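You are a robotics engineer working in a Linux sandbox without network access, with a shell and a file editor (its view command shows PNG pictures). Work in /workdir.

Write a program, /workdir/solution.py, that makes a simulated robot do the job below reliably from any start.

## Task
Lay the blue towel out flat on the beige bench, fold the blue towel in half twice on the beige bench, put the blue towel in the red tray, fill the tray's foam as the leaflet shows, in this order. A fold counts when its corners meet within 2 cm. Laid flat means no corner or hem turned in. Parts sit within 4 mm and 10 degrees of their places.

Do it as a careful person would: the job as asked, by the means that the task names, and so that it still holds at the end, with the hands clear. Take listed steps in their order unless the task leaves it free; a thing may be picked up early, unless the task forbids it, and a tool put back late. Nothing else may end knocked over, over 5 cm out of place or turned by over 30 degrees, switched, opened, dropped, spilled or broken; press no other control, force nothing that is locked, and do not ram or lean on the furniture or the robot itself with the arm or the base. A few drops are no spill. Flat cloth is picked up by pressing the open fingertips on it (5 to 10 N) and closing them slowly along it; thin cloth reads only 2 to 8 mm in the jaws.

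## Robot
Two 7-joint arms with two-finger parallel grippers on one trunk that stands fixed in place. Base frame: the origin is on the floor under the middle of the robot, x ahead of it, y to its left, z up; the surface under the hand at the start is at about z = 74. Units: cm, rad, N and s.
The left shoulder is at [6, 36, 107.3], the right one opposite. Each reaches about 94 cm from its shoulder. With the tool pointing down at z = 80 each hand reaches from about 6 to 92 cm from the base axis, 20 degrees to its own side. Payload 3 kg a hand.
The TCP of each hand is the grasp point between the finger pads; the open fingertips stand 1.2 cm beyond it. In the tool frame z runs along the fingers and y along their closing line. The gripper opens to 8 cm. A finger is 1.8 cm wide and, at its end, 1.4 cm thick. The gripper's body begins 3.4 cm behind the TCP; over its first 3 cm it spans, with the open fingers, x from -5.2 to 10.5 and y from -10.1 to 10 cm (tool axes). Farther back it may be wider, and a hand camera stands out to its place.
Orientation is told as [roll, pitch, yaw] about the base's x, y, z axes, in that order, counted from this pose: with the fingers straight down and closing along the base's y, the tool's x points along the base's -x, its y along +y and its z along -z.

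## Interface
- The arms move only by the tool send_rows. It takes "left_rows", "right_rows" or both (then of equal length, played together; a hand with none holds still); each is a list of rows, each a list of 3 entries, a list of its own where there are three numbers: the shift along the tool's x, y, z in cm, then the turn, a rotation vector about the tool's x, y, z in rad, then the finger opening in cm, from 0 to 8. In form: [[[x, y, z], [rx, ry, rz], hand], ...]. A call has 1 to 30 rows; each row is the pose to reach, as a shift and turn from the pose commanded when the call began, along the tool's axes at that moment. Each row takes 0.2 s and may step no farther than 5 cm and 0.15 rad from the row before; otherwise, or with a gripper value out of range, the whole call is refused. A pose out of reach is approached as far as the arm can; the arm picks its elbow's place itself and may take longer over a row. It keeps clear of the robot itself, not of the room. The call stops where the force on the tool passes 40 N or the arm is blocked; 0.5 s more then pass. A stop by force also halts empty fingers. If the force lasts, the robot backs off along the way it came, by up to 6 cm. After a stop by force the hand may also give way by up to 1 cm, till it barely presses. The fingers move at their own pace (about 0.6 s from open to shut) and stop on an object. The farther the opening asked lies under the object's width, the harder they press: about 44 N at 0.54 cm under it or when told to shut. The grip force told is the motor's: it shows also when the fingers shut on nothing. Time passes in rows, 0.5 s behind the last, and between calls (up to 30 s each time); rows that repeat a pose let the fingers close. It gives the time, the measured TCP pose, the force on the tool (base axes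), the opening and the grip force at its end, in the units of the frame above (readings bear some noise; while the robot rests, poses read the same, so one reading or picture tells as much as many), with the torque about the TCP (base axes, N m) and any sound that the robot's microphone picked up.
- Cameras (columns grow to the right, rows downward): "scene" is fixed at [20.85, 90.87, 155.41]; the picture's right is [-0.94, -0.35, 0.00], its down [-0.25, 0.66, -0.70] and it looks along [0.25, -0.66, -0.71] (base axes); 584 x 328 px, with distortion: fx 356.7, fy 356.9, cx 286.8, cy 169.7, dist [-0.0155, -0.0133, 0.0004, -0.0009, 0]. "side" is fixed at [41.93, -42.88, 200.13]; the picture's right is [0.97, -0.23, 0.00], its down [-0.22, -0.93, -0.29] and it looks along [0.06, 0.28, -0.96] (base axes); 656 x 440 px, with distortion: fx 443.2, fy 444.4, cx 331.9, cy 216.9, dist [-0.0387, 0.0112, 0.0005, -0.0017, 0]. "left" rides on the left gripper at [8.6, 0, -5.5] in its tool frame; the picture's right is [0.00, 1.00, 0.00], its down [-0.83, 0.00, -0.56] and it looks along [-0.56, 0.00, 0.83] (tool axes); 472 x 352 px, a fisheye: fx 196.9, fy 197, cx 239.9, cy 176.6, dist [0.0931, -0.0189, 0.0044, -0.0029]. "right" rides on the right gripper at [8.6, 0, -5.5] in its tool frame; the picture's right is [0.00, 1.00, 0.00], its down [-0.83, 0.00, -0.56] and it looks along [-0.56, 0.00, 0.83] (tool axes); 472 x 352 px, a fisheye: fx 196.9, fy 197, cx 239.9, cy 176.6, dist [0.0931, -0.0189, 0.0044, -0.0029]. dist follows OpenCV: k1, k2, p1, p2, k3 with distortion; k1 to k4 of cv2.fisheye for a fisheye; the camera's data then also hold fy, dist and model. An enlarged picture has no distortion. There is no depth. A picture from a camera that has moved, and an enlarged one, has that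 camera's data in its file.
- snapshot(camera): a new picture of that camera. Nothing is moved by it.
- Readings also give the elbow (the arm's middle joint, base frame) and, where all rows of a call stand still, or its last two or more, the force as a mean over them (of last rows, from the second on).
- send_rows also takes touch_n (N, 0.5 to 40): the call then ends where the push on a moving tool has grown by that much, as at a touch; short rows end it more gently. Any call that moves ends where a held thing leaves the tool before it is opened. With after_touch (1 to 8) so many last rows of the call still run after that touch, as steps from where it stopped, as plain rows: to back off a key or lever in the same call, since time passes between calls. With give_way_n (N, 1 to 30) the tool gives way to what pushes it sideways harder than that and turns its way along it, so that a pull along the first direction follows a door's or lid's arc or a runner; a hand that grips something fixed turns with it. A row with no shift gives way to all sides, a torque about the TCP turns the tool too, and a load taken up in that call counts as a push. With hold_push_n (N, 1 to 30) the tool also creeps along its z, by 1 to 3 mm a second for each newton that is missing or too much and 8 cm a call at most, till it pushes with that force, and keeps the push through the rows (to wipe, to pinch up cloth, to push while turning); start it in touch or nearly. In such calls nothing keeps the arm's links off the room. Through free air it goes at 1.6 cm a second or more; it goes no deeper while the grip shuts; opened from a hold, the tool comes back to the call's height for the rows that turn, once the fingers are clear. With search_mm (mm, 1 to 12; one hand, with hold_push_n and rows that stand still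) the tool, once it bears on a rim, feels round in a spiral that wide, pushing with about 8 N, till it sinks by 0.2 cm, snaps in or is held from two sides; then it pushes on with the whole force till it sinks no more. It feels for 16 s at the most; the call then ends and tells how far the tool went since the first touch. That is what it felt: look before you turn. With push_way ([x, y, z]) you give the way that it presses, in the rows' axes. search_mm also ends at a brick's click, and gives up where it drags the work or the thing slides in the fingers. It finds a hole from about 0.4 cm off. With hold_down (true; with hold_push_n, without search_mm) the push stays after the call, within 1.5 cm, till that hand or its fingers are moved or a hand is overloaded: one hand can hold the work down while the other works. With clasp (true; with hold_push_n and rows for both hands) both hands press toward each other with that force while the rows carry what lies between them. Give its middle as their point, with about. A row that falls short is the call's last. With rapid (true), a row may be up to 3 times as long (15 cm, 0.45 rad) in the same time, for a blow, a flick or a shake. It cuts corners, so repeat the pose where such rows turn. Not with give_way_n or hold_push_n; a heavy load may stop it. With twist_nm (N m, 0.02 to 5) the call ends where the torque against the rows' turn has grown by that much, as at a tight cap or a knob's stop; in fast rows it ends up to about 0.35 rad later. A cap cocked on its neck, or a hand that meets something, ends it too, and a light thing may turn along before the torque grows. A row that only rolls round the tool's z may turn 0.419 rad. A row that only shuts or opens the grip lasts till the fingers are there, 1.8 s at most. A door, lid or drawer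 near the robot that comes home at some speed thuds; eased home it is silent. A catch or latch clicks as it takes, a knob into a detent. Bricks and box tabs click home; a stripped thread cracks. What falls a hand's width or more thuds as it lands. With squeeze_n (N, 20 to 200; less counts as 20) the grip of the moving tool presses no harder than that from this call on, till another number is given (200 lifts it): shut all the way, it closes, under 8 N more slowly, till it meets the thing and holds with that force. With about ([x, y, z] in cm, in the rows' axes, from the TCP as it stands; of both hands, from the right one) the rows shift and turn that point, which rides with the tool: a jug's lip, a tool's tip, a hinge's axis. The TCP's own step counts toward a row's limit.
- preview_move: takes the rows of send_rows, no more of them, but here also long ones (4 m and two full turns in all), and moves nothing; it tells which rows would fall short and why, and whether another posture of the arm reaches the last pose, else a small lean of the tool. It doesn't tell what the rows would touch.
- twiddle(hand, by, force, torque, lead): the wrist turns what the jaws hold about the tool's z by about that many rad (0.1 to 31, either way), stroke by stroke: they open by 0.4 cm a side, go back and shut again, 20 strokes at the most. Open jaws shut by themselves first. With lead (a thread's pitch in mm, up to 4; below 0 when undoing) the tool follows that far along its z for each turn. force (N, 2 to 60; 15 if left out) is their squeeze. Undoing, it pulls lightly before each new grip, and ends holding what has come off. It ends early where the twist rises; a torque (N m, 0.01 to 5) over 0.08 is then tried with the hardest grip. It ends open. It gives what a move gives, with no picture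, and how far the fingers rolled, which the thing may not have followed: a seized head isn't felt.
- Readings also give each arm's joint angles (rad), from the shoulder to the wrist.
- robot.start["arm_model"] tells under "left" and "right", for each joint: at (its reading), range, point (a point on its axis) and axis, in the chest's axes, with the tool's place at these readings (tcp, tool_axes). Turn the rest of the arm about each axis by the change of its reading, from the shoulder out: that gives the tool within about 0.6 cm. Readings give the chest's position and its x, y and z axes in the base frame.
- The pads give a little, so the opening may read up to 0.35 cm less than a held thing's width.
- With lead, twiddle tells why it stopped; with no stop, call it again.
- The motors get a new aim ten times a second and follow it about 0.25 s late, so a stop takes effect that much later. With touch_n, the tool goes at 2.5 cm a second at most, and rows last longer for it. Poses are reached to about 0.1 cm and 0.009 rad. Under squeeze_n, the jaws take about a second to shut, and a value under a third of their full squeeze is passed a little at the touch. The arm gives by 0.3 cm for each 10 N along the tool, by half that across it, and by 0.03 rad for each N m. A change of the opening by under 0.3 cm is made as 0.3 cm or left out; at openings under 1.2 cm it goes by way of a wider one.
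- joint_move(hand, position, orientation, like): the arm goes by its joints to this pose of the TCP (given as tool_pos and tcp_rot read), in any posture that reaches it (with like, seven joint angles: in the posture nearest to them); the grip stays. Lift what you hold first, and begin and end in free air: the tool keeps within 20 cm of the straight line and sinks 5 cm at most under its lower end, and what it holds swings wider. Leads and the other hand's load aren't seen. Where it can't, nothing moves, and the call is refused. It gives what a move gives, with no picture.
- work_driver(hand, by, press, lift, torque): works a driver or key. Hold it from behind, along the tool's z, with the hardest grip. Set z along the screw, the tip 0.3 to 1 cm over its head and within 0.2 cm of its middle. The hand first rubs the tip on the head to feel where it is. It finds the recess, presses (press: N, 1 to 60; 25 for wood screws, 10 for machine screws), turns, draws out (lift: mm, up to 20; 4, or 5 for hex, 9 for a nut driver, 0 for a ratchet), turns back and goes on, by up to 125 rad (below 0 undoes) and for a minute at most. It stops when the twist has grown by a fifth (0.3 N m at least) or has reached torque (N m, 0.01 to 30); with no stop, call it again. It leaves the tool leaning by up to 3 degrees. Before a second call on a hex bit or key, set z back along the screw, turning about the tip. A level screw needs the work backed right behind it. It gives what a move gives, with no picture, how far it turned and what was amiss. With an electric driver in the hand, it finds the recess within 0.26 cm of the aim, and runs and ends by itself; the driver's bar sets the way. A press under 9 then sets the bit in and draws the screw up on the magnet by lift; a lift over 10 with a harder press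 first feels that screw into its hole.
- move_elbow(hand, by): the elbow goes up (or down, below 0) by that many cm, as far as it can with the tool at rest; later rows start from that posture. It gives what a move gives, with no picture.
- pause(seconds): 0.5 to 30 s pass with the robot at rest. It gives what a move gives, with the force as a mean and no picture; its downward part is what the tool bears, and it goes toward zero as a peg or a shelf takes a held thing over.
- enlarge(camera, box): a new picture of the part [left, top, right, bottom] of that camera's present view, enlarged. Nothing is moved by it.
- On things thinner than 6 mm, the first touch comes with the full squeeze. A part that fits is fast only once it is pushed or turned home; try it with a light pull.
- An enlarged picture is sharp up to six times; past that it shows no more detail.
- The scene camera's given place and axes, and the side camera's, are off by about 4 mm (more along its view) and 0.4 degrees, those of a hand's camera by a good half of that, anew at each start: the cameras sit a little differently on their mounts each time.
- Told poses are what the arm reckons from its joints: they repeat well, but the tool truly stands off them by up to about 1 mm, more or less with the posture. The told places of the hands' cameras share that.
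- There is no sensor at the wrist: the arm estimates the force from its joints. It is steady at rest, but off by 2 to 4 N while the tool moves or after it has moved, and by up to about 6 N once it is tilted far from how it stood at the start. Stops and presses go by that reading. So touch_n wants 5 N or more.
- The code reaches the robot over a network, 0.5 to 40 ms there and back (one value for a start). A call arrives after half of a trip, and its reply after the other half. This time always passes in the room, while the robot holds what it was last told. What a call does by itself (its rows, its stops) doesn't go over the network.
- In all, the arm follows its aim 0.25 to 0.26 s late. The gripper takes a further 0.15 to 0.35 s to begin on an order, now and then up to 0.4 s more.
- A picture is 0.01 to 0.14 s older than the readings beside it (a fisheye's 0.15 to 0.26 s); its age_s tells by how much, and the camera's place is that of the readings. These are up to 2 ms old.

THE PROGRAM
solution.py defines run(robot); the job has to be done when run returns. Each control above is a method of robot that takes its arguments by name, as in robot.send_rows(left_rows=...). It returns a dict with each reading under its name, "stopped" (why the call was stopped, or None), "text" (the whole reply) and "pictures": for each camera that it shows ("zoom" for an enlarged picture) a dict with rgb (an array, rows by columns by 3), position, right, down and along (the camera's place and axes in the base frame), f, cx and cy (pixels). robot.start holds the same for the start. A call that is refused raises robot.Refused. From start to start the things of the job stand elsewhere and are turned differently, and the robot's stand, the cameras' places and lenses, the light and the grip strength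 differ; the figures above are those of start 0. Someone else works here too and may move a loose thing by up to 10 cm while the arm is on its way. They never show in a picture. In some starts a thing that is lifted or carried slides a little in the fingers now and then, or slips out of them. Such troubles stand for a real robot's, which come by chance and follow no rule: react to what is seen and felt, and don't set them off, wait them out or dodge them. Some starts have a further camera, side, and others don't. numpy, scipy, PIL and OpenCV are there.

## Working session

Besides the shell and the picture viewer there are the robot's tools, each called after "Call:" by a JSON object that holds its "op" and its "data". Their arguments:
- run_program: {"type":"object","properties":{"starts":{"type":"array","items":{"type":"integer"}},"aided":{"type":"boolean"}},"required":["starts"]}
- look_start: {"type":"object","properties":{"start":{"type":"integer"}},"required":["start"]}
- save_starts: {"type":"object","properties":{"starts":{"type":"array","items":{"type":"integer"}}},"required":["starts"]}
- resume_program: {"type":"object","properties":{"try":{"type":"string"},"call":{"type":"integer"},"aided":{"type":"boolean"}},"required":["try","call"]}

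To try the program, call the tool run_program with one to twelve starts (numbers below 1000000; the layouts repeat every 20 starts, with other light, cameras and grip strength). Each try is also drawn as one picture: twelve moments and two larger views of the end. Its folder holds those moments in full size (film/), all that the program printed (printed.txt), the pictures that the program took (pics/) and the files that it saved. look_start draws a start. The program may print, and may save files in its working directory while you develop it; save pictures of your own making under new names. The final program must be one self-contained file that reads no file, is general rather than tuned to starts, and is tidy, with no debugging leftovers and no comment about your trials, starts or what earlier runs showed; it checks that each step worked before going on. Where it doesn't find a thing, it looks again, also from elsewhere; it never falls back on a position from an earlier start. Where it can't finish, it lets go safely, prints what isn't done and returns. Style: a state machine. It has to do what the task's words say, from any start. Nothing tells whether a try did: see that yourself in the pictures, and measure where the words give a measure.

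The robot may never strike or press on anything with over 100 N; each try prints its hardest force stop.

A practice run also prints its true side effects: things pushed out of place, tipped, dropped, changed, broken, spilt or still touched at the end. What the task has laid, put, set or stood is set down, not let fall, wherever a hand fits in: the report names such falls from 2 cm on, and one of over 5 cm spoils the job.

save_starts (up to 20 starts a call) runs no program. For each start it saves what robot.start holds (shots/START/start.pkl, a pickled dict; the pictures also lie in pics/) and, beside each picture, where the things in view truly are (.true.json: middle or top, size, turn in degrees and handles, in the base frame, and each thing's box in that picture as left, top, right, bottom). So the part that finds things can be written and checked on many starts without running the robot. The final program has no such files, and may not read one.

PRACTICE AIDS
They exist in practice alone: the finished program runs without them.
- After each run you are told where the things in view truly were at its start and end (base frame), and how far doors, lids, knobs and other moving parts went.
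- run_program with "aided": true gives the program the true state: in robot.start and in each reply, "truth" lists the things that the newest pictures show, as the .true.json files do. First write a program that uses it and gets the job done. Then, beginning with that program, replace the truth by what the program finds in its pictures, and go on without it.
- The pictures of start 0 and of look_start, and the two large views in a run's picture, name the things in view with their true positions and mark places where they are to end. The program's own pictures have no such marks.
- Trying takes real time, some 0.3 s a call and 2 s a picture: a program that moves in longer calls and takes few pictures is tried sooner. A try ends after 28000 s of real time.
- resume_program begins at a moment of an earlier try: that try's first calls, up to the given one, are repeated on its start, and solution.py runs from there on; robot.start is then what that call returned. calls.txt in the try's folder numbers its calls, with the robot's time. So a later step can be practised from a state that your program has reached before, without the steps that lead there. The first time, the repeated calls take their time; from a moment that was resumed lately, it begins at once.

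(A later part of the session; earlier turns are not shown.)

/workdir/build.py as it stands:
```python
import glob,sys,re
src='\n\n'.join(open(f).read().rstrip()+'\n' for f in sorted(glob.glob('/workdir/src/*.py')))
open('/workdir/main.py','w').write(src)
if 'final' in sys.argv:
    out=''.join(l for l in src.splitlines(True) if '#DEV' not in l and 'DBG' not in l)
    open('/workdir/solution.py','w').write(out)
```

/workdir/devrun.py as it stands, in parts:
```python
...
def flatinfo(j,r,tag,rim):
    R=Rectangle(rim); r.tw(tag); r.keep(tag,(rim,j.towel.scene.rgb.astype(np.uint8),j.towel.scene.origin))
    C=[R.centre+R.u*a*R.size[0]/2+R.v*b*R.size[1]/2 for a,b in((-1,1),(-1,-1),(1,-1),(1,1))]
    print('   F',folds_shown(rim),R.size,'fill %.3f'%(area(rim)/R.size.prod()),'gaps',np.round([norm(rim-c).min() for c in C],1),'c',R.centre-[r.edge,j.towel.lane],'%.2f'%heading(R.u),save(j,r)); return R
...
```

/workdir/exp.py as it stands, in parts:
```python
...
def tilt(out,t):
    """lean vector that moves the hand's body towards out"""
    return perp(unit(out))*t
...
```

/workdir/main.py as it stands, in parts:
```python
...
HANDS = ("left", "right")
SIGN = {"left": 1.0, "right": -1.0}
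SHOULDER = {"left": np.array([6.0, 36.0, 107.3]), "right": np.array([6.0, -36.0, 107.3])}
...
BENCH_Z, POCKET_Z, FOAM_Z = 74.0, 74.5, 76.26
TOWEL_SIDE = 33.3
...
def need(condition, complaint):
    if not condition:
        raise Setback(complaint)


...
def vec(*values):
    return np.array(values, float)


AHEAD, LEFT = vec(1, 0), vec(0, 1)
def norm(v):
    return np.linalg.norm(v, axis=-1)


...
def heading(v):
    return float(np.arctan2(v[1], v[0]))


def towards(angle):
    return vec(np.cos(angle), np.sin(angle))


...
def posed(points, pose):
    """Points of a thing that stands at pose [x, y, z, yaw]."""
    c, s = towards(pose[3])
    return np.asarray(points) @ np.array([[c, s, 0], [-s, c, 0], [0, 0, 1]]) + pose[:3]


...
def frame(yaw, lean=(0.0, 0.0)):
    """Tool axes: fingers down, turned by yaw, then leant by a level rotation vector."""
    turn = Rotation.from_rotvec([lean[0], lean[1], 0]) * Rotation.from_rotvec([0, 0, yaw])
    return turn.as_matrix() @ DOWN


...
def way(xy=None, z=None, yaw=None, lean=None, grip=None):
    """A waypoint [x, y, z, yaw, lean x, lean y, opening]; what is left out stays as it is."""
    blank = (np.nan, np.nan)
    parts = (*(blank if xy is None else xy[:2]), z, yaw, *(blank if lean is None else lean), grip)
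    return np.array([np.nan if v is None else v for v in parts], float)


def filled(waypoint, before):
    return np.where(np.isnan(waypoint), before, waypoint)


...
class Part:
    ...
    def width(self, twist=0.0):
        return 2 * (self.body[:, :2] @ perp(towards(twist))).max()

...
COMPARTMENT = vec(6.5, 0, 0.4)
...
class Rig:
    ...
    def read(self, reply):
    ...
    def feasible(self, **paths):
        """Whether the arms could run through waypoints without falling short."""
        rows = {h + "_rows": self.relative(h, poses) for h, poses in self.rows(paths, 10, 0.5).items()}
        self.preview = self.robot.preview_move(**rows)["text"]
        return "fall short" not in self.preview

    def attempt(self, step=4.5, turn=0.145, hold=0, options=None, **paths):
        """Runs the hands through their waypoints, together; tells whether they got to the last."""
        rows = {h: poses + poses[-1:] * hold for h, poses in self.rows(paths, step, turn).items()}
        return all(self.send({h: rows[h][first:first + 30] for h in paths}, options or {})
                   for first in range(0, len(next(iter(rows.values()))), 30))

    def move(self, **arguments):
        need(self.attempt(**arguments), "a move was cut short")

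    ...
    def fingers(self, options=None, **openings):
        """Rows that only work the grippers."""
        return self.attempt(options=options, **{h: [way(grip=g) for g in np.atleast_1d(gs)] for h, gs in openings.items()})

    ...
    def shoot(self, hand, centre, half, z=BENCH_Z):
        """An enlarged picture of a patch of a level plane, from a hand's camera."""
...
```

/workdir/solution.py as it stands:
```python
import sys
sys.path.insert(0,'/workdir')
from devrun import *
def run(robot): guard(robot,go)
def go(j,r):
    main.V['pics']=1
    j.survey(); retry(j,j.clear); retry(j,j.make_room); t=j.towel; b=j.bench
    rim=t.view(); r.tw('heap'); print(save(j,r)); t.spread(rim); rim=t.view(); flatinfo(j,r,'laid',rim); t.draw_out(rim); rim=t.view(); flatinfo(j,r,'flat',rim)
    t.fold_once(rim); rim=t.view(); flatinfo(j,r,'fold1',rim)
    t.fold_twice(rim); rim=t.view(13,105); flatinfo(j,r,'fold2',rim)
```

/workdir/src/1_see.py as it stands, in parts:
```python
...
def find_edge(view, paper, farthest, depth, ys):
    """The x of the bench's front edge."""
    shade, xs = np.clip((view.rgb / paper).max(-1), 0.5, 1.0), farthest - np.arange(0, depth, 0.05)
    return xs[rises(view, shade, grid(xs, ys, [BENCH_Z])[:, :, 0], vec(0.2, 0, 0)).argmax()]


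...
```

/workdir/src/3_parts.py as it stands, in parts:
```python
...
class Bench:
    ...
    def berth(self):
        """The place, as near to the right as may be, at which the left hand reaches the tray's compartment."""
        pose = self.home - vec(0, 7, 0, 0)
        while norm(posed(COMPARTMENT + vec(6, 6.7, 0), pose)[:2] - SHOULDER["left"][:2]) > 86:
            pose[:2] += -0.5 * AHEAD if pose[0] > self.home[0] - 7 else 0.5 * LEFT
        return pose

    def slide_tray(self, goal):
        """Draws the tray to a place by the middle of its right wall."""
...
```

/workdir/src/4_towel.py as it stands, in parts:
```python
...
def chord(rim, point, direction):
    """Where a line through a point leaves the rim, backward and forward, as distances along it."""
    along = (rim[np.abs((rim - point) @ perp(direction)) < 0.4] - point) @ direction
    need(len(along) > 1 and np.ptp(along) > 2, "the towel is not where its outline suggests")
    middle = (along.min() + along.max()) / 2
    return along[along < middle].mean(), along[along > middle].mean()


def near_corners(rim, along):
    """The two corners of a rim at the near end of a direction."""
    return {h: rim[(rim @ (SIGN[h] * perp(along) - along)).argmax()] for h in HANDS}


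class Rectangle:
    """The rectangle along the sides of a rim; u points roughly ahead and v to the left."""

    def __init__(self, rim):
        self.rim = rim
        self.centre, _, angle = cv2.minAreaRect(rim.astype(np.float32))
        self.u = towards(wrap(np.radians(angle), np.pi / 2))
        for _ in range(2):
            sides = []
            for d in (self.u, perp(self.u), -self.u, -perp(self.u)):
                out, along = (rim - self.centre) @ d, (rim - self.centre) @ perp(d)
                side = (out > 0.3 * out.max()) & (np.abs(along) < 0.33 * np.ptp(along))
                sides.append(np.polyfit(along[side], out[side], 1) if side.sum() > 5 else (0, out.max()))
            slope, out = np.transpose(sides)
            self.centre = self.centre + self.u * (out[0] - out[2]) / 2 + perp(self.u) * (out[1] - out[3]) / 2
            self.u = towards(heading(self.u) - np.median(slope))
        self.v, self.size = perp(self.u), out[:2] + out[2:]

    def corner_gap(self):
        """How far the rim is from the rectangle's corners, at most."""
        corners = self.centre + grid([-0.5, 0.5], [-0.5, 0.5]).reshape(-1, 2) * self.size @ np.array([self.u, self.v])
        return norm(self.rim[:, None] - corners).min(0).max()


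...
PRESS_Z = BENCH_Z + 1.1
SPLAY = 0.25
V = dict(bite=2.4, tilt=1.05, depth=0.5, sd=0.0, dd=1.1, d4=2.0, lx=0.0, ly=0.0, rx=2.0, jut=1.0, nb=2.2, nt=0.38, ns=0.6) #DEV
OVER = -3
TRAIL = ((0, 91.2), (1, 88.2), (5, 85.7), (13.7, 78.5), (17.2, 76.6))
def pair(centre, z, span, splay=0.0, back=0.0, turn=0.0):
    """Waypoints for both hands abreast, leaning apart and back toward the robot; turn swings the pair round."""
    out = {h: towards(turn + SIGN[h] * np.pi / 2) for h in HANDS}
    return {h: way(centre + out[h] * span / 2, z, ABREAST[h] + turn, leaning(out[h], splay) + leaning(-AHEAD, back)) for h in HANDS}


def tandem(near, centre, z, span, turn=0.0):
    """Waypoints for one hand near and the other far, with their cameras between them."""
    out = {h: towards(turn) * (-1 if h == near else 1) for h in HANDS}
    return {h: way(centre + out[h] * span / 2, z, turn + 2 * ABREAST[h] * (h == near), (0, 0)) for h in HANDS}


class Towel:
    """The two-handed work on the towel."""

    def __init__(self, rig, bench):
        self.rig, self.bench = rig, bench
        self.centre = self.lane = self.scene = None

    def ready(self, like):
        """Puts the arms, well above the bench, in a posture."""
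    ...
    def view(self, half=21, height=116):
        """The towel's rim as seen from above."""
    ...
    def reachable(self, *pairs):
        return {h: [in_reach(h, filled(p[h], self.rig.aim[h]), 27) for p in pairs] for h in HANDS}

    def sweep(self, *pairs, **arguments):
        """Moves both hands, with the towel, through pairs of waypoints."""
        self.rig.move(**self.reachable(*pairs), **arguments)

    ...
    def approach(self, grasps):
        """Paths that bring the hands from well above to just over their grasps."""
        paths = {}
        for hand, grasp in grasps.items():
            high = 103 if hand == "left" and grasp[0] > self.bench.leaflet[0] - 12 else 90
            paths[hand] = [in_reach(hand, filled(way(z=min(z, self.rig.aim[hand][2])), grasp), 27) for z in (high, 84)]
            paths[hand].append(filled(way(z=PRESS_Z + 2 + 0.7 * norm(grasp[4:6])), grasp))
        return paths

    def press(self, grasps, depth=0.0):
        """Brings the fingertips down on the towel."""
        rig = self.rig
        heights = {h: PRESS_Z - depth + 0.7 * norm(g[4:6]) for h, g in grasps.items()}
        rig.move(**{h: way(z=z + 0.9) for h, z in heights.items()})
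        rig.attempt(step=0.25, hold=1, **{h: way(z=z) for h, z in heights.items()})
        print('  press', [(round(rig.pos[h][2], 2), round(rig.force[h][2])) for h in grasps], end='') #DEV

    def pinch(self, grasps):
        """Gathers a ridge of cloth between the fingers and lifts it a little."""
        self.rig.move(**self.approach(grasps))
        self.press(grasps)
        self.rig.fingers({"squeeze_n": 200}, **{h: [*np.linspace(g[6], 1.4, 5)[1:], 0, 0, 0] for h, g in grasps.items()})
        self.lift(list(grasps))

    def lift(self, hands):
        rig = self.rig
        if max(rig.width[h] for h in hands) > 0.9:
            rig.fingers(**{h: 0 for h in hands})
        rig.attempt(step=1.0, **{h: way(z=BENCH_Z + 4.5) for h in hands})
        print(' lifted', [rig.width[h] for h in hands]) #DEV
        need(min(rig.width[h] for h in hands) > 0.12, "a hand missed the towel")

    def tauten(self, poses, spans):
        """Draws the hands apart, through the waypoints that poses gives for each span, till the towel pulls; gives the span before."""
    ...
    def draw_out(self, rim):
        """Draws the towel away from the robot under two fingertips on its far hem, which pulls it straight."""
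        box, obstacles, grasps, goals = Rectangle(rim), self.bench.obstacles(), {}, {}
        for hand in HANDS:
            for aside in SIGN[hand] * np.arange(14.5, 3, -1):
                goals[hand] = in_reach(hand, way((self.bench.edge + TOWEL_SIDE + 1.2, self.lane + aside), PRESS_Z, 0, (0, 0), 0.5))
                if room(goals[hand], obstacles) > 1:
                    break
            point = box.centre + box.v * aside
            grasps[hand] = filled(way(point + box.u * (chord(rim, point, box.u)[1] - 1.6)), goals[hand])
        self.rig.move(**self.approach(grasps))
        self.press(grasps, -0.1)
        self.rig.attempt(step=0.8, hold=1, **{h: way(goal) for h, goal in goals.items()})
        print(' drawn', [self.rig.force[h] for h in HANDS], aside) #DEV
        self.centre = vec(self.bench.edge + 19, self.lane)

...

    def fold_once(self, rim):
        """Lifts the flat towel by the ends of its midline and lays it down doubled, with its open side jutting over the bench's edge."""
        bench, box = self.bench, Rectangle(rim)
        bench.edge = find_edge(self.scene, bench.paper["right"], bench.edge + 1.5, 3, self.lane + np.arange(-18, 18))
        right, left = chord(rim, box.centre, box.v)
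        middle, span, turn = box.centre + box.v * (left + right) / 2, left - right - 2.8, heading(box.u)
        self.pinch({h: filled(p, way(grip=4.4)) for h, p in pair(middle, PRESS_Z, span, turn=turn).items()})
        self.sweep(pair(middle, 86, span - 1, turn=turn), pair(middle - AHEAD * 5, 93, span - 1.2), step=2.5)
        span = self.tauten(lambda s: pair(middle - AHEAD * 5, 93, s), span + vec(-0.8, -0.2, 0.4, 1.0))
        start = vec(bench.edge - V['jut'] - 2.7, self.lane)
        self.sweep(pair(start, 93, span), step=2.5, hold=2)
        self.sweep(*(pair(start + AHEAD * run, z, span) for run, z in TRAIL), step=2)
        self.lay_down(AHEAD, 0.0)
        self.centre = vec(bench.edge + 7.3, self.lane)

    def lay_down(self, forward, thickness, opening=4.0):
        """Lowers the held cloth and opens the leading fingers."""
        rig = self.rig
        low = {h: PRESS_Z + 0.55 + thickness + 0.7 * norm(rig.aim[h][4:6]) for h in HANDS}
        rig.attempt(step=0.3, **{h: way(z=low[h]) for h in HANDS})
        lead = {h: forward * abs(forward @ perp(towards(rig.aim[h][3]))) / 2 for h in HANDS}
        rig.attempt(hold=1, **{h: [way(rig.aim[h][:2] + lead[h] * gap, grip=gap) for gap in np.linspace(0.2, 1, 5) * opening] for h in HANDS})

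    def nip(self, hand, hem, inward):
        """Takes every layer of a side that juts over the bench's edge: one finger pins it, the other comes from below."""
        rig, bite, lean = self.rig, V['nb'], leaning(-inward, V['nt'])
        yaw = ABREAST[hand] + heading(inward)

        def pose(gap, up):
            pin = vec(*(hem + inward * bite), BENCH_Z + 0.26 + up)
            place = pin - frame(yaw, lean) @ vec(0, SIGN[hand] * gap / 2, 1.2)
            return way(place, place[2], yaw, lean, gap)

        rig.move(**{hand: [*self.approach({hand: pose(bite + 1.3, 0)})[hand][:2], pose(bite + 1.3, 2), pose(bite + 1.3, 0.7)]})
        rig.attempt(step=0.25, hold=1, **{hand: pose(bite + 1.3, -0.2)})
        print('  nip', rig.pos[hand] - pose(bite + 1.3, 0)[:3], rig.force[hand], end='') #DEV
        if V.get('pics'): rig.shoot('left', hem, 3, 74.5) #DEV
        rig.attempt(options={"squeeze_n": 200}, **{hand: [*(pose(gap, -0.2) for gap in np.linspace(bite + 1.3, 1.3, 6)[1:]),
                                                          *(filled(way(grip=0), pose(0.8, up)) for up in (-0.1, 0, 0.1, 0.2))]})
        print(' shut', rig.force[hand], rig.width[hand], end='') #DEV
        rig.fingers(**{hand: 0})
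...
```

View /workdir/tmp/a.png

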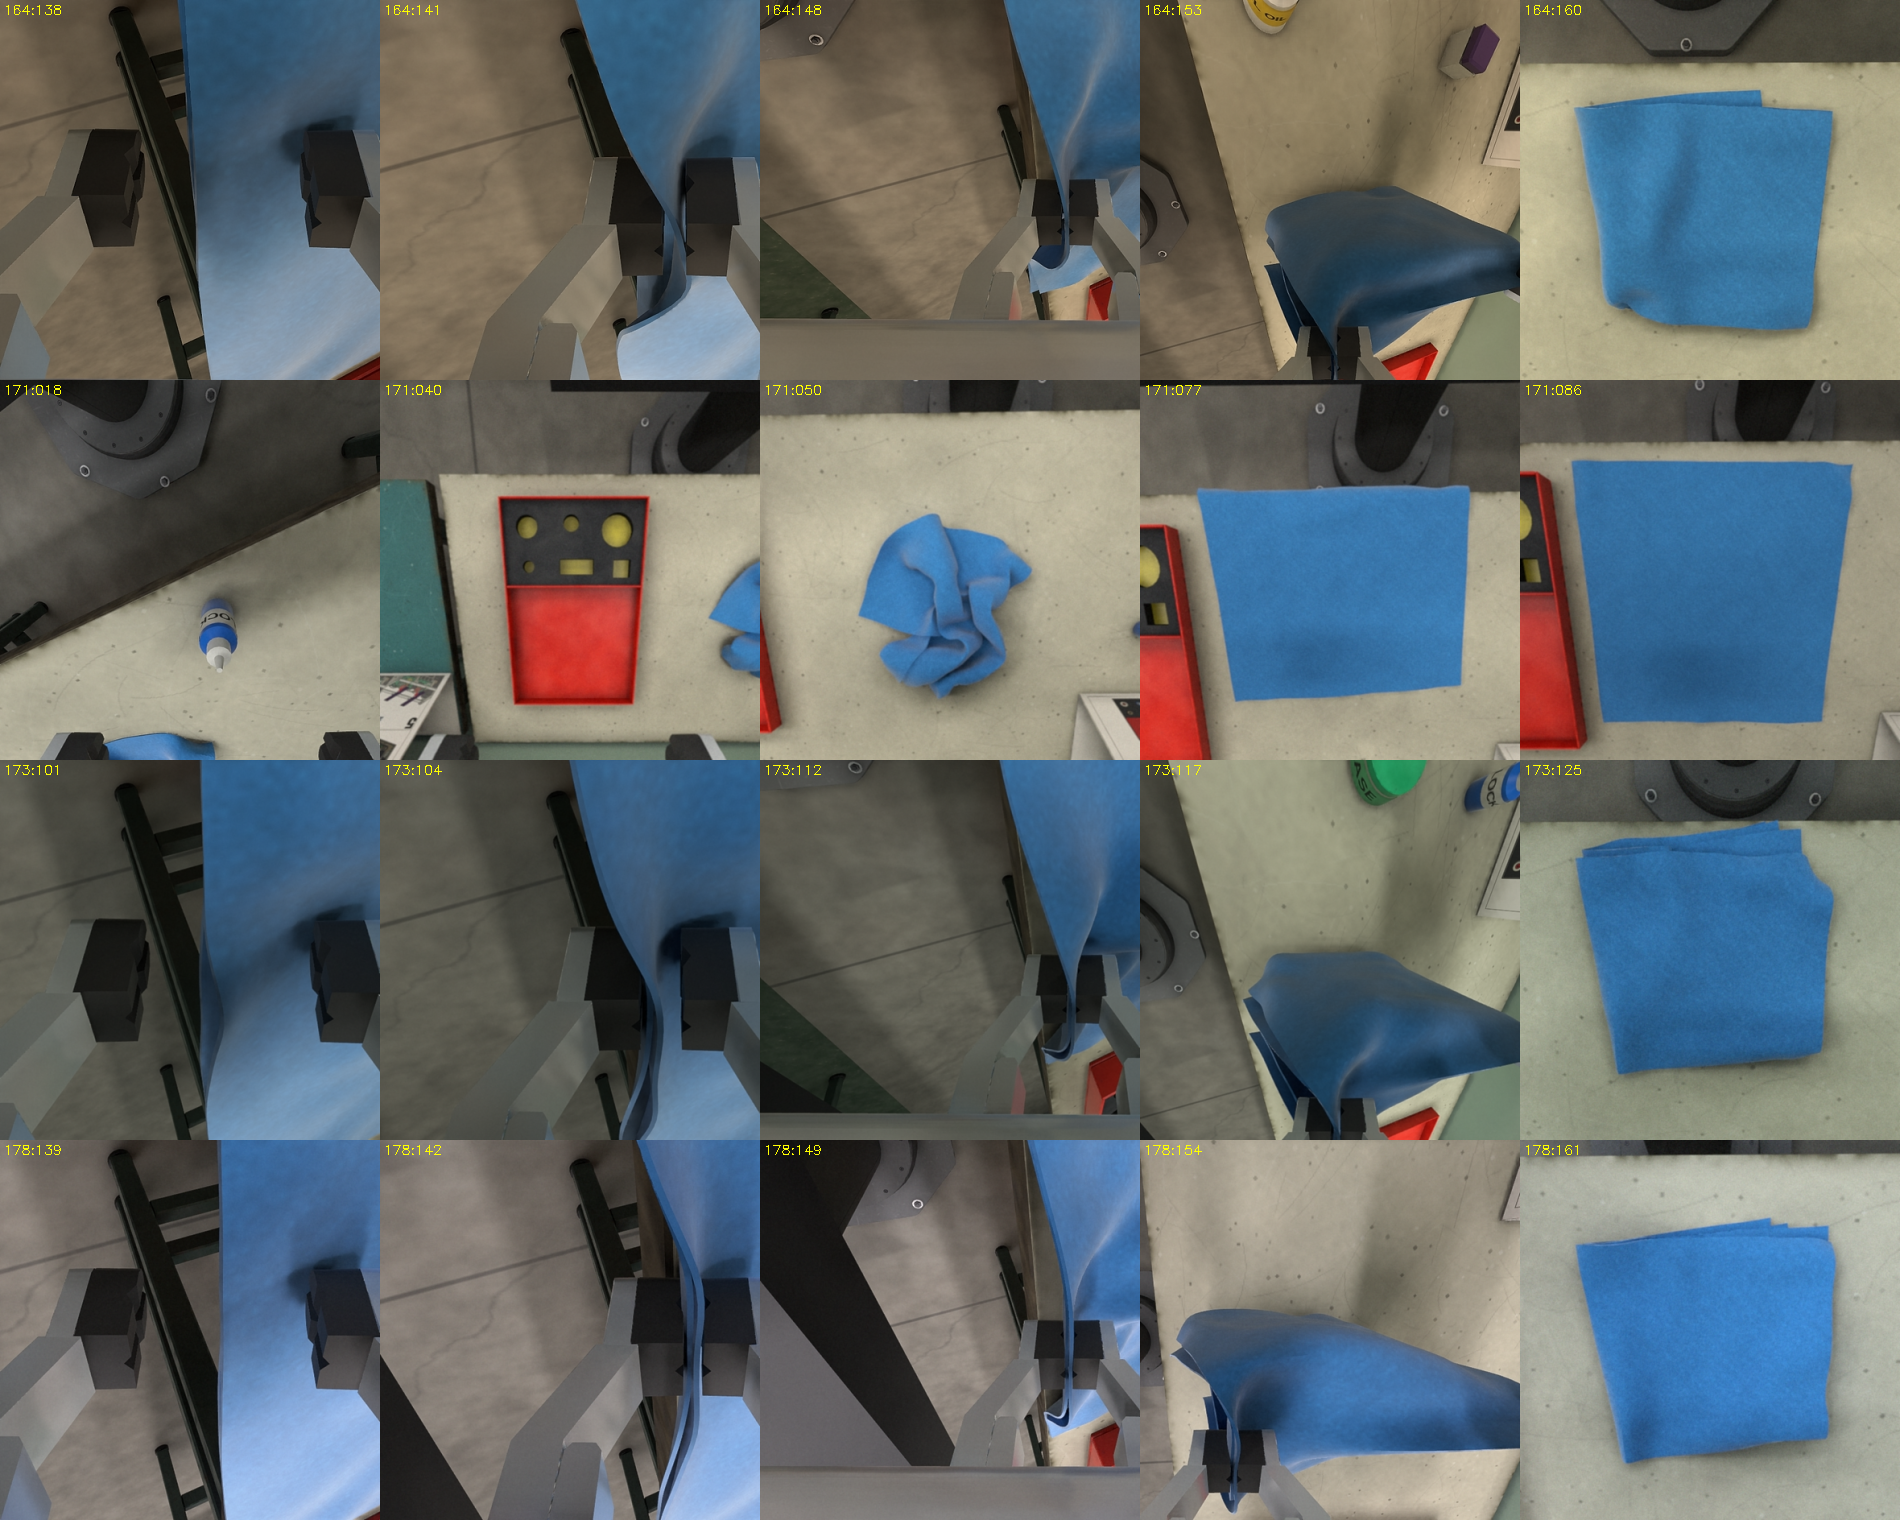

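```bash
cd /workdir; cp src/4_towel.py tmp/4_towel_nipmid.py; sed -n '1,/^\[flat/p' runs/057_start173/log.txt | cut -c1-200; python - <<'E'
s=open('src/4_towel.py').read()
i=s.index('    def fold_once(self')
s=s[:i]+'''    def fold_once(self, rim):
        """Lifts the flat towel by the ends of its midline, swings it round and lays it down doubled, one end jutting over the bench's edge."""
        bench, box = self.bench, Rectangle(rim)
        bench.edge = find_edge(self.scene, bench.paper["right"], bench.edge + 1.5, 3, self.lane + np.arange(-18, 18))
        right, left = chord(rim, box.centre, box.v)
        middle, span, turn = box.centre + box.v * (left + right) / 2, left - right - 2.8, heading(box.u)
        self.pinch({h: filled(p, way(grip=4.4)) for h, p in pair(middle, PRESS_Z, span, turn=turn).items()})
        goal = vec(bench.edge + TOWEL_SIDE / 2 - V['jut'], bench.berth()[1] + 23.8)
        start = goal + LEFT * 11
        self.sweep(pair(middle, 86, span - 1, turn=turn), pair(vec(goal[0] + 2, self.lane), 93, span - 1.2), step=2.5)
        span = self.tauten(lambda s: pair(vec(goal[0] + 2, self.lane), 93, s), span + vec(-0.8, -0.2, 0.4, 1.0))
        for turn in np.pi / 2 * vec(1, -1) * (1 if goal[1] > -10 else -1):
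            swing = [pair(vec(goal[0] + 2 - 2 * k, self.lane + (start[1] - self.lane) * k), 93, span - 0.3, turn=turn * k) for k in np.linspace(0, 1, 5)[1:]]
            laying = [pair(start - LEFT * run, z, span, turn=turn) for run, z in TRAIL]
            if self.rig.feasible(**self.reachable(*swing[1::2], *laying[::2], pair(goal - LEFT * 9, 77, span, turn=turn))):
                break
            print('not', turn, self.rig.preview[:300]) #DEV
        self.sweep(*swing, turn=0.1, hold=3)
        self.sweep(*laying, step=2)
        self.lay_down(-LEFT, 0.0)
        self.centre = goal

    def lay_down(self, forward, thickness, opening=4.0):
        """Lowers the held cloth and opens the leading fingers."""
        rig = self.rig
        rig.attempt(step=0.3, **{h: way(z=PRESS_Z + 0.55 + thickness + 0.7 * norm(rig.aim[h][4:6])) for h in HANDS})
        if V.get('pics') and thickness: rig.shoot('left', rig.aim['left'], 5, 75); rig.robot.tw('down') #DEV
        rig.attempt(hold=1, **{h: [way(rig.aim[h][:2] + forward * gap / 2, grip=gap) for gap in np.linspace(0.2, 1, 5) * opening] for h in HANDS})
        if V.get('pics') and thickness: rig.shoot('left', rig.aim['left'], 5, 75); rig.robot.tw('open') #DEV

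    def scoop(self, rim, bite, thickness, tilt):
        """Takes every layer of the near end at both corners: one finger of each hand pins it and the other pushes it against that."""
        rig, box = self.rig, Rectangle(rim)
        end = box.centre - box.u * box.size[0] / 2
        sides = dict(zip(HANDS[::-1], chord(rim, end + box.u * 2.5, box.v)))
        spots = {h: end + box.v * (sides[h] - SIGN[h] * V['inset']) for h in HANDS}
        pins = {h: vec(*(p + box.u * (chord(rim, p, box.u)[0] + bite)), BENCH_Z + thickness) for h, p in spots.items()}

        def poses(gap, up):
            both = pair(end, 0, 0, SPLAY, tilt(gap), heading(box.u))
            for h, pose in both.items():
                pose[:3] = pins[h] + vec(0, 0, up) - frame(pose[3], pose[4:6]) @ vec(0.9, SIGN[h] * gap / 2, 1.2)
                pose[6] = gap if gap > 1 else 0
            return both

        opening = bite + 1.3
        rig.move(**self.approach(poses(opening, 0)))
        self.press(poses(opening, -0.2))
        if V.get('pics'): rig.shoot('left', pins['left'], 3, 74.5) #DEV
        closing = [*(poses(gap, -0.2) for gap in np.linspace(opening, 1.3, 6)[1:]), *(poses(0.8, up) for up in (-0.1, 0, 0.1, 0.2))]
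        rig.attempt(options={"squeeze_n": 200}, **{h: [p[h] for p in closing] for h in HANDS})
        rig.fingers(left=0, right=0)
        rig.attempt(step=1.0, **{h: way(rig.aim[h][:2] + box.u * 1.5, BENCH_Z + 4.5) for h in HANDS})
        print(' scooped', [rig.width[h] for h in HANDS]) #DEV
        if V.get('pics'): rig.shoot('left', rig.aim['left'], 5, 77); rig.robot.tw('lifted') #DEV
        need(min(rig.width.values()) > 0.12, "a hand missed the towel")
        return norm(spots["left"] - spots["right"]) - 1.8

    def fold_twice(self, rim):
        """Carries the jutting end of the doubled towel over onto its far end."""
        box = Rectangle(rim)
        far, turn = box.centre + box.u * box.size[0] / 2, heading(box.u)
        print('  jut %.2f' % (self.bench.edge - far[0] + box.size[0]), 'edge %.2f' % (self.bench.edge - self.rig.robot.edge)) #DEV
        span = self.scoop(rim, V['nb'], 0.26, lambda gap: V['nt'])
        end = far + box.v * np.mean(chord(rim, far - box.u * 2.5, box.v)) - box.u * (V['nb'] - V['land'])
        arc = ((21, 84.4, 0.2), (14.4, 88.8, 0), (10, 87.6, 0), (5.7, 84.1, 0), (1.5, 79.2, 0), (0, 77.4, 0))
        self.sweep(*(pair(end - box.u * short, z, span, SPLAY, back, turn) for short, z, back in arc), step=1.5)
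        self.lay_down(box.u, 0.45)
        self.centre = box.centre + box.u * 8.3

    # ----- stowing

    def stow(self, rim):
        """Scoops up both ends of the last crease and trails the folded towel into the tray's compartment."""
        box, tray = Rectangle(rim), self.bench.tray
        span = self.scoop(rim, V['sb'], 0.5, lambda gap: 0.52 / (gap + 1.4))
        goal, u = posed(COMPARTMENT, tray)[:2], towards(tray[3])
        self.sweep(*(pair(box.centre + box.u * ahead, z, span, SPLAY, turn=heading(box.u)) for ahead, z in ((0, 87), (4, 94))), step=2.5)
        self.sweep(pair(goal + u * 5, 94, span - 0.5, SPLAY, turn=tray[3]))
        span = self.tauten(lambda s: pair(goal + u * 5, 94, s, SPLAY, turn=tray[3]), span + vec(-0.5, 0.1, 0.7, 1.3))
        self.sweep(pair(goal + u * 9.6, 92.5, span, SPLAY, turn=tray[3]), step=2, hold=3)
        path = ((9.6, 89.8), (8.7, 87.3), (5.2, 85), (-2.3, 79.4), (-5.4, 77.8))
        self.sweep(*(pair(goal + u * ahead, z, span, SPLAY, turn=tray[3]) for ahead, z in path), step=1.5)
        self.lay_down(-u, 0.9, 3.4)
        self.centre = goal
'''
i=s.index('def tandem('); k=s.index('class Towel:'); s=s[:i]+s[k:]
i=s.index('def near_corners('); k=s.index('class Rectangle:'); s=s[:i]+s[k:]
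i=s.index('V = dict('); k=s.index('OVER = -3'); s=s[:i]+"V = dict(jut=1.4, nb=2.2, nt=0.38, inset=0.7, land=0.0, sb=3.2) #DEV\n"+s[k:]
i=s.index('    def press(self'); k=s.index('    def lift(self')
s=s[:i]+'''    def press(self, grasps):
        """Brings the fingertips down on the towel."""
        rig = self.rig
        rig.move(**{h: filled(way(z=g[2] + 0.9), g) for h, g in grasps.items()})
        for _ in range(3):
            if rig.attempt(step=0.25, hold=1, **grasps):
                break
        print('  press', [(round(rig.pos[h][2] - g[2], 2), round(rig.force[h][2])) for h, g in grasps.items()], end='') #DEV

    def pinch(self, grasps):
        """Gathers a ridge of cloth between the fingers and lifts it a little."""
        self.rig.move(**self.approach(grasps))
        self.press(grasps)
        self.rig.fingers({"squeeze_n": 200}, **{h: [*np.linspace(g[6], 1.4, 5)[1:], 0, 0, 0] for h, g in grasps.items()})
        self.lift(list(grasps))

'''+s[k:]
s=s.replace("paths[hand].append(filled(way(z=PRESS_Z + 2 + 0.7 * norm(grasp[4:6])), grasp))","paths[hand].append(filled(way(z=grasp[2] + 2), grasp))")
s=s.replace("            point = box.centre + box.v * aside\n","            point = box.centre + box.v * aside\n            goals[hand][2] += 0.1 + 0.7 * norm(goals[hand][4:6])\n").replace("self.press(grasps, -0.1)","self.press(grasps)")
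open('src/4_towel.py','w').write(s)
s=open('src/3_parts.py').read().replace("vec(6, 6.7, 0), pose)[:2] - SHOULDER[\"left\"][:2]) > 86:","vec(9.6, 6.7, 0), pose)[:2] - SHOULDER[\"left\"][:2]) > 88:"); open('src/3_parts.py','w').write(s)
s=open('solution.py').read()+'''    if norm(b.berth()-b.tray)>1.5: b.slide_tray(b.berth()); rim=t.view(13,105); flatinfo(j,r,'berth',rim)
    t.stow(rim); rim=t.view(13,105); flatinfo(j,r,'stowed',rim)
'''
open('solution.py','w').write(s)
E
python build.py; python -c "import main"
```

```text
[heap] #31 t43/66 (29.2 17.4 0.1) (35.0 11.9 1.6) (29.6 4.5 1.1) (16.8 24.1 0.1) 0.31 top 5.8 
@31 t43
  hem 3.6 [array([17. , 10.2,  1.1, -1.8,  0. , -0. ]), array([28.7, -6.2,  1.1,  1.5, -0. ,  0. ])]
  press [(75.37, 7), (75.36, 6)] lifted [0.23, 0.2]
  span 27.0 [0 2 2 2 5]
[laid] #49 t80/182 (25.4 23.6 0.1) (27.8 -2.5 0.1) (-2.4 -3.9 -4.8) (-0.5 27.9 -4.1) 0.78 top 2.2 
   F None [28.11 29.58] fill 1.005 gaps [0.1 0.4 0.1 2.2] c [13.07 -0.22] 0.03 @49 t80
  press [(75.47, 6), (75.39, 7)] drawn [array([-1.4,  0.7,  4.4]), array([-4.1,  0.2,  6.8])] -14.5
[flat] #58 t98/219 (38.1 22.5 0.1) (42.5 -1.4 0.1) (8.8 -5.4 0.1) (6.2 27.9 0.1) 0.92 top 2.0 
```

Call:
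{"op": "run_program", "data": {"starts": [173,178,164,171], "aided": true}}

```text
start 173: the program ran to its end; ended at 144 s after 78 calls; force stops 1, the hardest at 40 N; side effects: shift towel is still touched; picture: runs/058_start173/film.png
truly, at the start (base frame, cm): blue towel middle [61.5, -11.6, 75.9], its own corners [[65.2, -10.1, 74.1], [70.9, -15.6, 75.6], [65.6, -23.0, 75.1], [52.7, -3.4, 74.1]], 31% lying open; beige bench top [59.7, -7.0, 74.0], turned -90.0 degrees; red tray top [63.0, -39.0, 74.4], turned -90.0 degrees; grease tin middle [50.2, 22.5, 75.8], turned 7.0 degrees; oil bottle middle [42.0, 32.1, 78.3], turned -12.0 degrees; threadlock bottle middle [61.6, 21.7, 77.5], turned 20.0 degrees; bit case middle [49.5, 34.5, 76.1], turned -66.0 degrees; earplug case middle [62.0, 33.6, 76.0], turned 24.0 degrees; air coupling middle [41.5, 38.9, 76.1], turned 105.0 degrees; red tray middle [56.5, -39.0, 75.5], turned -90.0 degrees; leaflet middle [75.8, 31.4, 88.3], turned -94.0 degrees
truly, at the end (base frame, cm): blue towel middle [50.9, -10.7, 74.2], its own corners [[67.8, -3.0, 74.1], [34.0, -2.9, 74.1], [34.1, -2.7, 74.2], [67.6, -2.8, 74.2]], 52% lying open; beige bench top [59.7, -7.0, 74.0], turned -90.0 degrees; red tray top [63.0, -46.0, 74.4], turned -90.0 degrees; grease tin middle [50.2, 22.5, 75.8], turned 7.0 degrees; oil bottle middle [42.0, 32.1, 78.3], turned -12.0 degrees; threadlock bottle middle [61.6, 21.7, 77.5], turned 20.0 degrees; bit case middle [49.5, 34.5, 76.1], turned -66.0 degrees; earplug case middle [62.0, 33.6, 76.0], turned 24.0 degrees; air coupling middle [41.5, 38.9, 76.1], turned 105.0 degrees; red tray middle [56.5, -46.0, 75.5], turned -90.0 degrees

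start 178: the program ran to its end; ended at 196 s after 107 calls; force stops 0; side effects: none; picture: runs/058_start178/film.png
truly, at the start (base frame, cm): blue towel middle [56.2, 10.2, 75.9], its own corners [[58.0, 13.7, 74.1], [65.6, 10.5, 74.1], [64.9, 1.8, 75.0], [44.5, 12.8, 74.1]], 31% lying open; beige bench top [49.7, 13.0, 74.0], turned -90.0 degrees; red tray top [53.0, -19.0, 74.4], turned -90.0 degrees; grease tin middle [40.0, 40.3, 75.8], turned -160.0 degrees; oil bottle middle [32.1, 32.5, 78.3], turned -145.0 degrees; threadlock bottle middle [41.5, 29.6, 77.5], turned -128.0 degrees; bit case middle [37.6, 50.3, 76.1], turned 25.0 degrees; earplug case middle [47.3, 24.6, 76.0], turned 139.0 degrees; air coupling middle [55.1, 56.3, 76.1], turned -89.0 degrees; leaflet middle [66.9, 47.7, 88.3], turned -91.0 degrees; red tray middle [46.5, -19.0, 75.5], turned -90.0 degrees
truly, at the end (base frame, cm): blue towel middle [40.4, -1.8, 74.2], its own corners [[23.6, 6.5, 75.1], [57.3, 6.1, 74.3], [57.2, 5.4, 74.1], [23.8, 5.7, 74.7]], 51% lying open; beige bench top [49.7, 13.0, 74.0], turned -90.0 degrees; red tray top [53.0, -25.9, 74.4], turned -90.0 degrees; grease tin middle [40.0, 40.3, 75.8], turned -160.0 degrees; oil bottle middle [32.3, 62.9, 78.3], turned -169.0 degrees; threadlock bottle middle [50.3, 37.8, 77.5], turned -114.0 degrees; bit case middle [37.6, 50.3, 76.1], turned 25.0 degrees; earplug case middle [48.2, 47.8, 76.0], turned 1.0 degrees; air coupling middle [55.1, 56.3, 76.1], turned -89.0 degrees; red tray middle [46.5, -25.8, 75.5], turned -90.0 degrees

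start 164: the program ran to its end; ended at 282 s after 160 calls; force stops 0; side effects: none; picture: runs/058_start164/film.png
truly, at the start (base frame, cm): blue towel middle [71.4, 5.6, 76.0], its own corners [[73.8, 6.3, 74.1], [79.7, -1.6, 75.3], [75.1, -6.2, 75.9], [62.4, 13.8, 77.1]], 29% lying open; beige bench top [69.8, 3.0, 74.0], turned -90.0 degrees; red tray top [73.0, -29.0, 74.4], turned -90.0 degrees; grease tin middle [65.1, 15.6, 75.8], turned -90.0 degrees; oil bottle middle [50.9, 31.8, 78.3], turned -137.0 degrees; threadlock bottle middle [57.0, 46.1, 77.5], turned 121.0 degrees; bit case middle [68.8, 24.3, 76.1], turned -10.0 degrees; earplug case middle [69.6, 30.0, 76.0], turned -17.0 degrees; air coupling middle [62.7, 37.2, 76.1], turned 115.0 degrees; red tray middle [66.5, -29.0, 75.5], turned -90.0 degrees; leaflet middle [86.0, 40.6, 88.3], turned -89.0 degrees
truly, at the end (base frame, cm): blue towel middle [65.3, -25.5, 75.6], its own corners [[69.4, -14.0, 74.5], [73.0, -22.4, 74.5], [69.4, -23.1, 74.5], [59.9, -27.1, 77.1]], 24% lying open; beige bench top [69.8, 3.0, 74.0], turned -90.0 degrees; red tray top [66.2, -24.2, 74.4], turned -90.0 degrees; grease tin middle [67.3, 49.9, 75.8], turned 176.0 degrees; oil bottle middle [50.9, 31.8, 78.3], turned -137.0 degrees; threadlock bottle middle [57.0, 46.1, 77.5], turned 121.0 degrees; bit case middle [72.3, 40.8, 76.1], turned 0.0 degrees; earplug case middle [69.6, 30.0, 76.0], turned -17.0 degrees; air coupling middle [62.7, 37.2, 76.1], turned 115.0 degrees; red tray middle [59.7, -24.2, 75.5], turned -90.0 degrees; leaflet middle [86.0, 40.6, 88.3], turned -89.0 degrees

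start 171: the program ran to its end; ended at 158 s after 87 calls; force stops 3, the hardest at 40 N; side effects: none; picture: runs/058_start171/film.png
truly, at the start (base frame, cm): blue towel middle [54.0, -8.9, 76.1], its own corners [[58.1, -9.2, 74.1], [62.0, -15.4, 75.5], [52.7, -20.8, 74.1], [46.8, 2.0, 74.1]], 31% lying open; beige bench top [54.7, -7.0, 74.0], turned -90.0 degrees; red tray top [58.0, -39.0, 74.4], turned -90.0 degrees; grease tin middle [57.8, 27.8, 75.8], turned -38.0 degrees; oil bottle middle [34.1, 21.8, 78.3], turned 126.0 degrees; threadlock bottle middle [33.4, 8.6, 77.5], turned -24.0 degrees; bit case middle [34.1, 37.1, 76.1], turned -61.0 degrees; earplug case middle [43.2, 28.3, 76.0], turned -23.0 degrees; air coupling middle [44.8, 21.2, 76.1], turned 3.0 degrees; red tray middle [51.5, -39.0, 75.5], turned -90.0 degrees; leaflet middle [71.4, 31.5, 88.3], turned -90.0 degrees
truly, at the end (base frame, cm): blue towel middle [45.4, -15.0, 74.1], its own corners [[62.2, -7.3, 74.1], [28.6, -7.1, 73.6], [28.7, -7.0, 73.7], [62.1, -6.9, 74.2]], 52% lying open; beige bench top [54.7, -7.0, 74.0], turned -90.0 degrees; red tray top [57.9, -45.8, 74.4], turned -90.0 degrees; grease tin middle [57.8, 27.8, 75.8], turned -38.0 degrees; oil bottle middle [34.1, 21.8, 78.3], turned 126.0 degrees; threadlock bottle middle [54.9, 18.0, 77.5], turned -20.0 degrees; bit case middle [34.1, 37.1, 76.1], turned -61.0 degrees; earplug case middle [43.2, 28.3, 76.0], turned -23.0 degrees; air coupling middle [44.8, 21.2, 76.1], turned 3.0 degrees; red tray middle [51.4, -45.8, 75.5], turned -90.0 degrees
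```

```bash
cd /workdir; for d in runs/058*; do echo == $d; sed -n '/^\[flat/,$p' $d/log.txt | cut -c1-220; done
```

```text
== runs/058_start164
[flat] #91 t158/456 (35.0 29.3 0.4) (35.5 -4.0 0.1) (1.6 -4.9 0.1) (1.3 28.7 0.1) 1.0 top 0.5 
   F 0 [33.67 33.18] fill 1.003 gaps [0.2 0.1 0.3 0.2] c [18.25  0.1 ] 0.01 @91 t158
  press [(0.3, 7), (0.32, 4)] lifted [0.3, 0.3]
  span 31.4 [2 4 3 5]
[fold1] #109 t199/604 (-2.7 25.4 1.2) (31.0 25.9 0.2) (31.5 25.5 0.1) (-2.1 25.6 0.9) 0.53 top 1.2 meet 0.6
   F 1 [34.06 16.78] fill 1.000 gaps [0.3 0.2 0.2 0.5] c [14.31  5.23] 0.01 @109 t199
  jut 1.88 edge -0.84
  press [(0.16, 3), (0.17, 3)] scooped [0.19, 0.27]
[lifted] #117 t211/648 (0.1 25.5 3.2) (30.5 26.0 0.2) (31.5 25.5 0.1) (-2.1 24.9 1.1) 0.49 top 4.9 meet 2.3
[down] #120 t218/688 (29.0 25.3 1.2) (30.8 25.9 0.4) (31.5 25.5 0.1) (18.3 14.0 1.8) 0.25 top 3.0 meet 1.9
[open] #122 t220/696 (30.8 25.3 0.4) (31.0 25.8 0.2) (31.5 25.5 0.1) (18.3 14.1 1.8) 0.25 top 2.6 meet 0.6
[fold2] #125 t226/709 (31.0 25.2 0.8) (31.0 25.9 0.2) (31.5 25.5 0.1) (18.5 14.1 1.8) 0.26 top 2.6 meet 0.6
   F 2 [16.61 17.04] fill 1.002 gaps [0.1 0.1 0.1 1.1] c [23.82  5.16] 0.01 @125 t226
[berth] #137 t248/746 (31.0 25.2 0.8) (31.0 25.9 0.2) (31.5 25.5 0.1) (18.5 14.1 1.8) 0.26 top 2.6 meet 0.6
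   F 2 [16.58 16.99] fill 1.001 gaps [0.  0.  0.1 1.1] c [23.87  5.14] 0.00 @137 t248
  press [(0.59, 14), (0.19, 3)] scooped [0.3, 1.25]
[lifted] #145 t258/791 (33.2 24.5 0.3) (32.5 25.3 0.3) (32.5 25.1 0.1) (21.1 15.1 4.5) 0.23 top 5.1 meet 0.9
  span 15.8 [-1  0  2  1]
[down] #155 t273/888 (23.6 3.5 0.5) (27.0 -4.9 0.5) (23.5 -5.6 0.5) (15.3 -9.0 3.8) 0.22 top 4.2 
[open] #157 t275/901 (23.5 3.5 0.5) (27.0 -4.9 0.5) (23.5 -5.6 0.5) (13.9 -9.6 3.1) 0.24 top 4.2 
[stowed] #160 t282/913 (23.5 3.5 0.5) (27.0 -4.9 0.5) (23.5 -5.6 0.5) (13.9 -9.6 3.1) 0.24 top 4.2 
   F None [14.86 19.15] fill 1.013 gaps [1.4 1.2 0.4 3.9] c [ 19.63 -20.2 ] -0.23 @160 t282
== runs/058_start171
[flat] #66 t110/312 (34.8 29.2 0.2) (35.1 -3.8 0.1) (1.2 -4.3 0.1) (1.3 29.2 0.6) 0.99 top 0.6 
   F 0 [33.32 33.17] fill 1.000 gaps [0.2 0.3 0.5 0.2] c [18.19  0.06] -0.01 @66 t110
  !!69 stopped in row 5 (right hand):  limit at 40 N
  !!70 stopped in row 3 (right hand):  limit at 40 N
  !!71 stopped in row 3 (right hand):  limit at 40 N
  press [(0.31, 0), (0.33, 4)] lifted [0.28, 0.3]
  span 31.4 [0 2 2 4]
  !!83 left hand: row 4 (row 4: the arm is stretched; short by 0.5 cm and 0.0 rad)
[fold1] #86 t154/510 (31.2 20.2 0.1) (-2.4 20.4 -0.4) (-2.3 20.5 -0.3) (31.1 20.6 0.2) 0.52 top 1.4 meet 0.4
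   F 1 [33.61 16.64] fill 1.000 gaps [0.4 0.1 0.1 0.4] c [14.76 -0.34] 0.00 @86 t154
  jut 1.44 edge -0.61
  !!87 right hand: row 15 (row 15: the arm would meet the robot's body; short by 0.6 cm and 0.07 rad)
ABORT a move was cut short
== runs/058_start173
[flat] #58 t98/309 (35.3 29.1 0.1) (35.8 -4.2 0.1) (1.8 -4.6 0.1) (1.8 28.9 0.1) 1.0 top 0.6 
   F 0 [33.32 33.07] fill 1.001 gaps [0.3 0.1 0.2 0.2] c [18.74  0.09] 0.00 @58 t98
  press [(0.3, 7), (0.29, 9)] lifted [0.29, 0.29]
  span 31.3 [1 1 1 4]
  !!73 left hand: row 5 (row 5: the arm is stretched; short by 0.6 cm and 0.0 rad)
[fold1] #76 t139/481 (31.8 24.5 0.1) (-2.0 24.6 0.1) (-1.9 24.8 0.2) (31.6 24.7 0.2) 0.52 top 1.1 meet 0.3
   F 1 [33.68 16.58] fill 1.001 gaps [0.2 0.1 0.1 0.6] c [15.03  4.34] -0.00 @76 t139
  jut 1.30 edge -0.51
  !!78 stopped in row 1 (right hand):  limit at 40 N
ABORT a move was cut short
== runs/058_start178
[flat] #88 t155/405 (34.8 29.1 0.4) (35.4 -4.1 0.1) (1.7 -4.6 0.1) (1.3 28.5 0.1) 1.0 top 0.7 
   F 0 [33.42 33.16] fill 1.000 gaps [0.4 0.2 0.2 0.1] c [18.4  -0.22] 0.01 @88 t155
  press [(0.3, 10), (0.33, 4)] lifted [0.23, 0.23]
  span 31.3 [-2 -2  0  5]
[fold1] #106 t193/548 (-2.4 14.0 1.1) (31.3 13.6 0.3) (31.2 12.9 0.1) (-2.2 13.2 0.7) 0.51 top 1.6 meet 0.8
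   F 1 [33.77 16.69] fill 1.001 gaps [0.1 0.2 0.3 0.3] c [14.49 -6.9 ] -0.02 @106 t193
  jut 1.78 edge -0.61
  !!107 left hand: row 12 (row 12: the arm would meet the other arm; short by 2.6 cm and 0.035 rad) / right hand: row 12 (row 12: the arm would meet the other
ABORT a move was cut short
```

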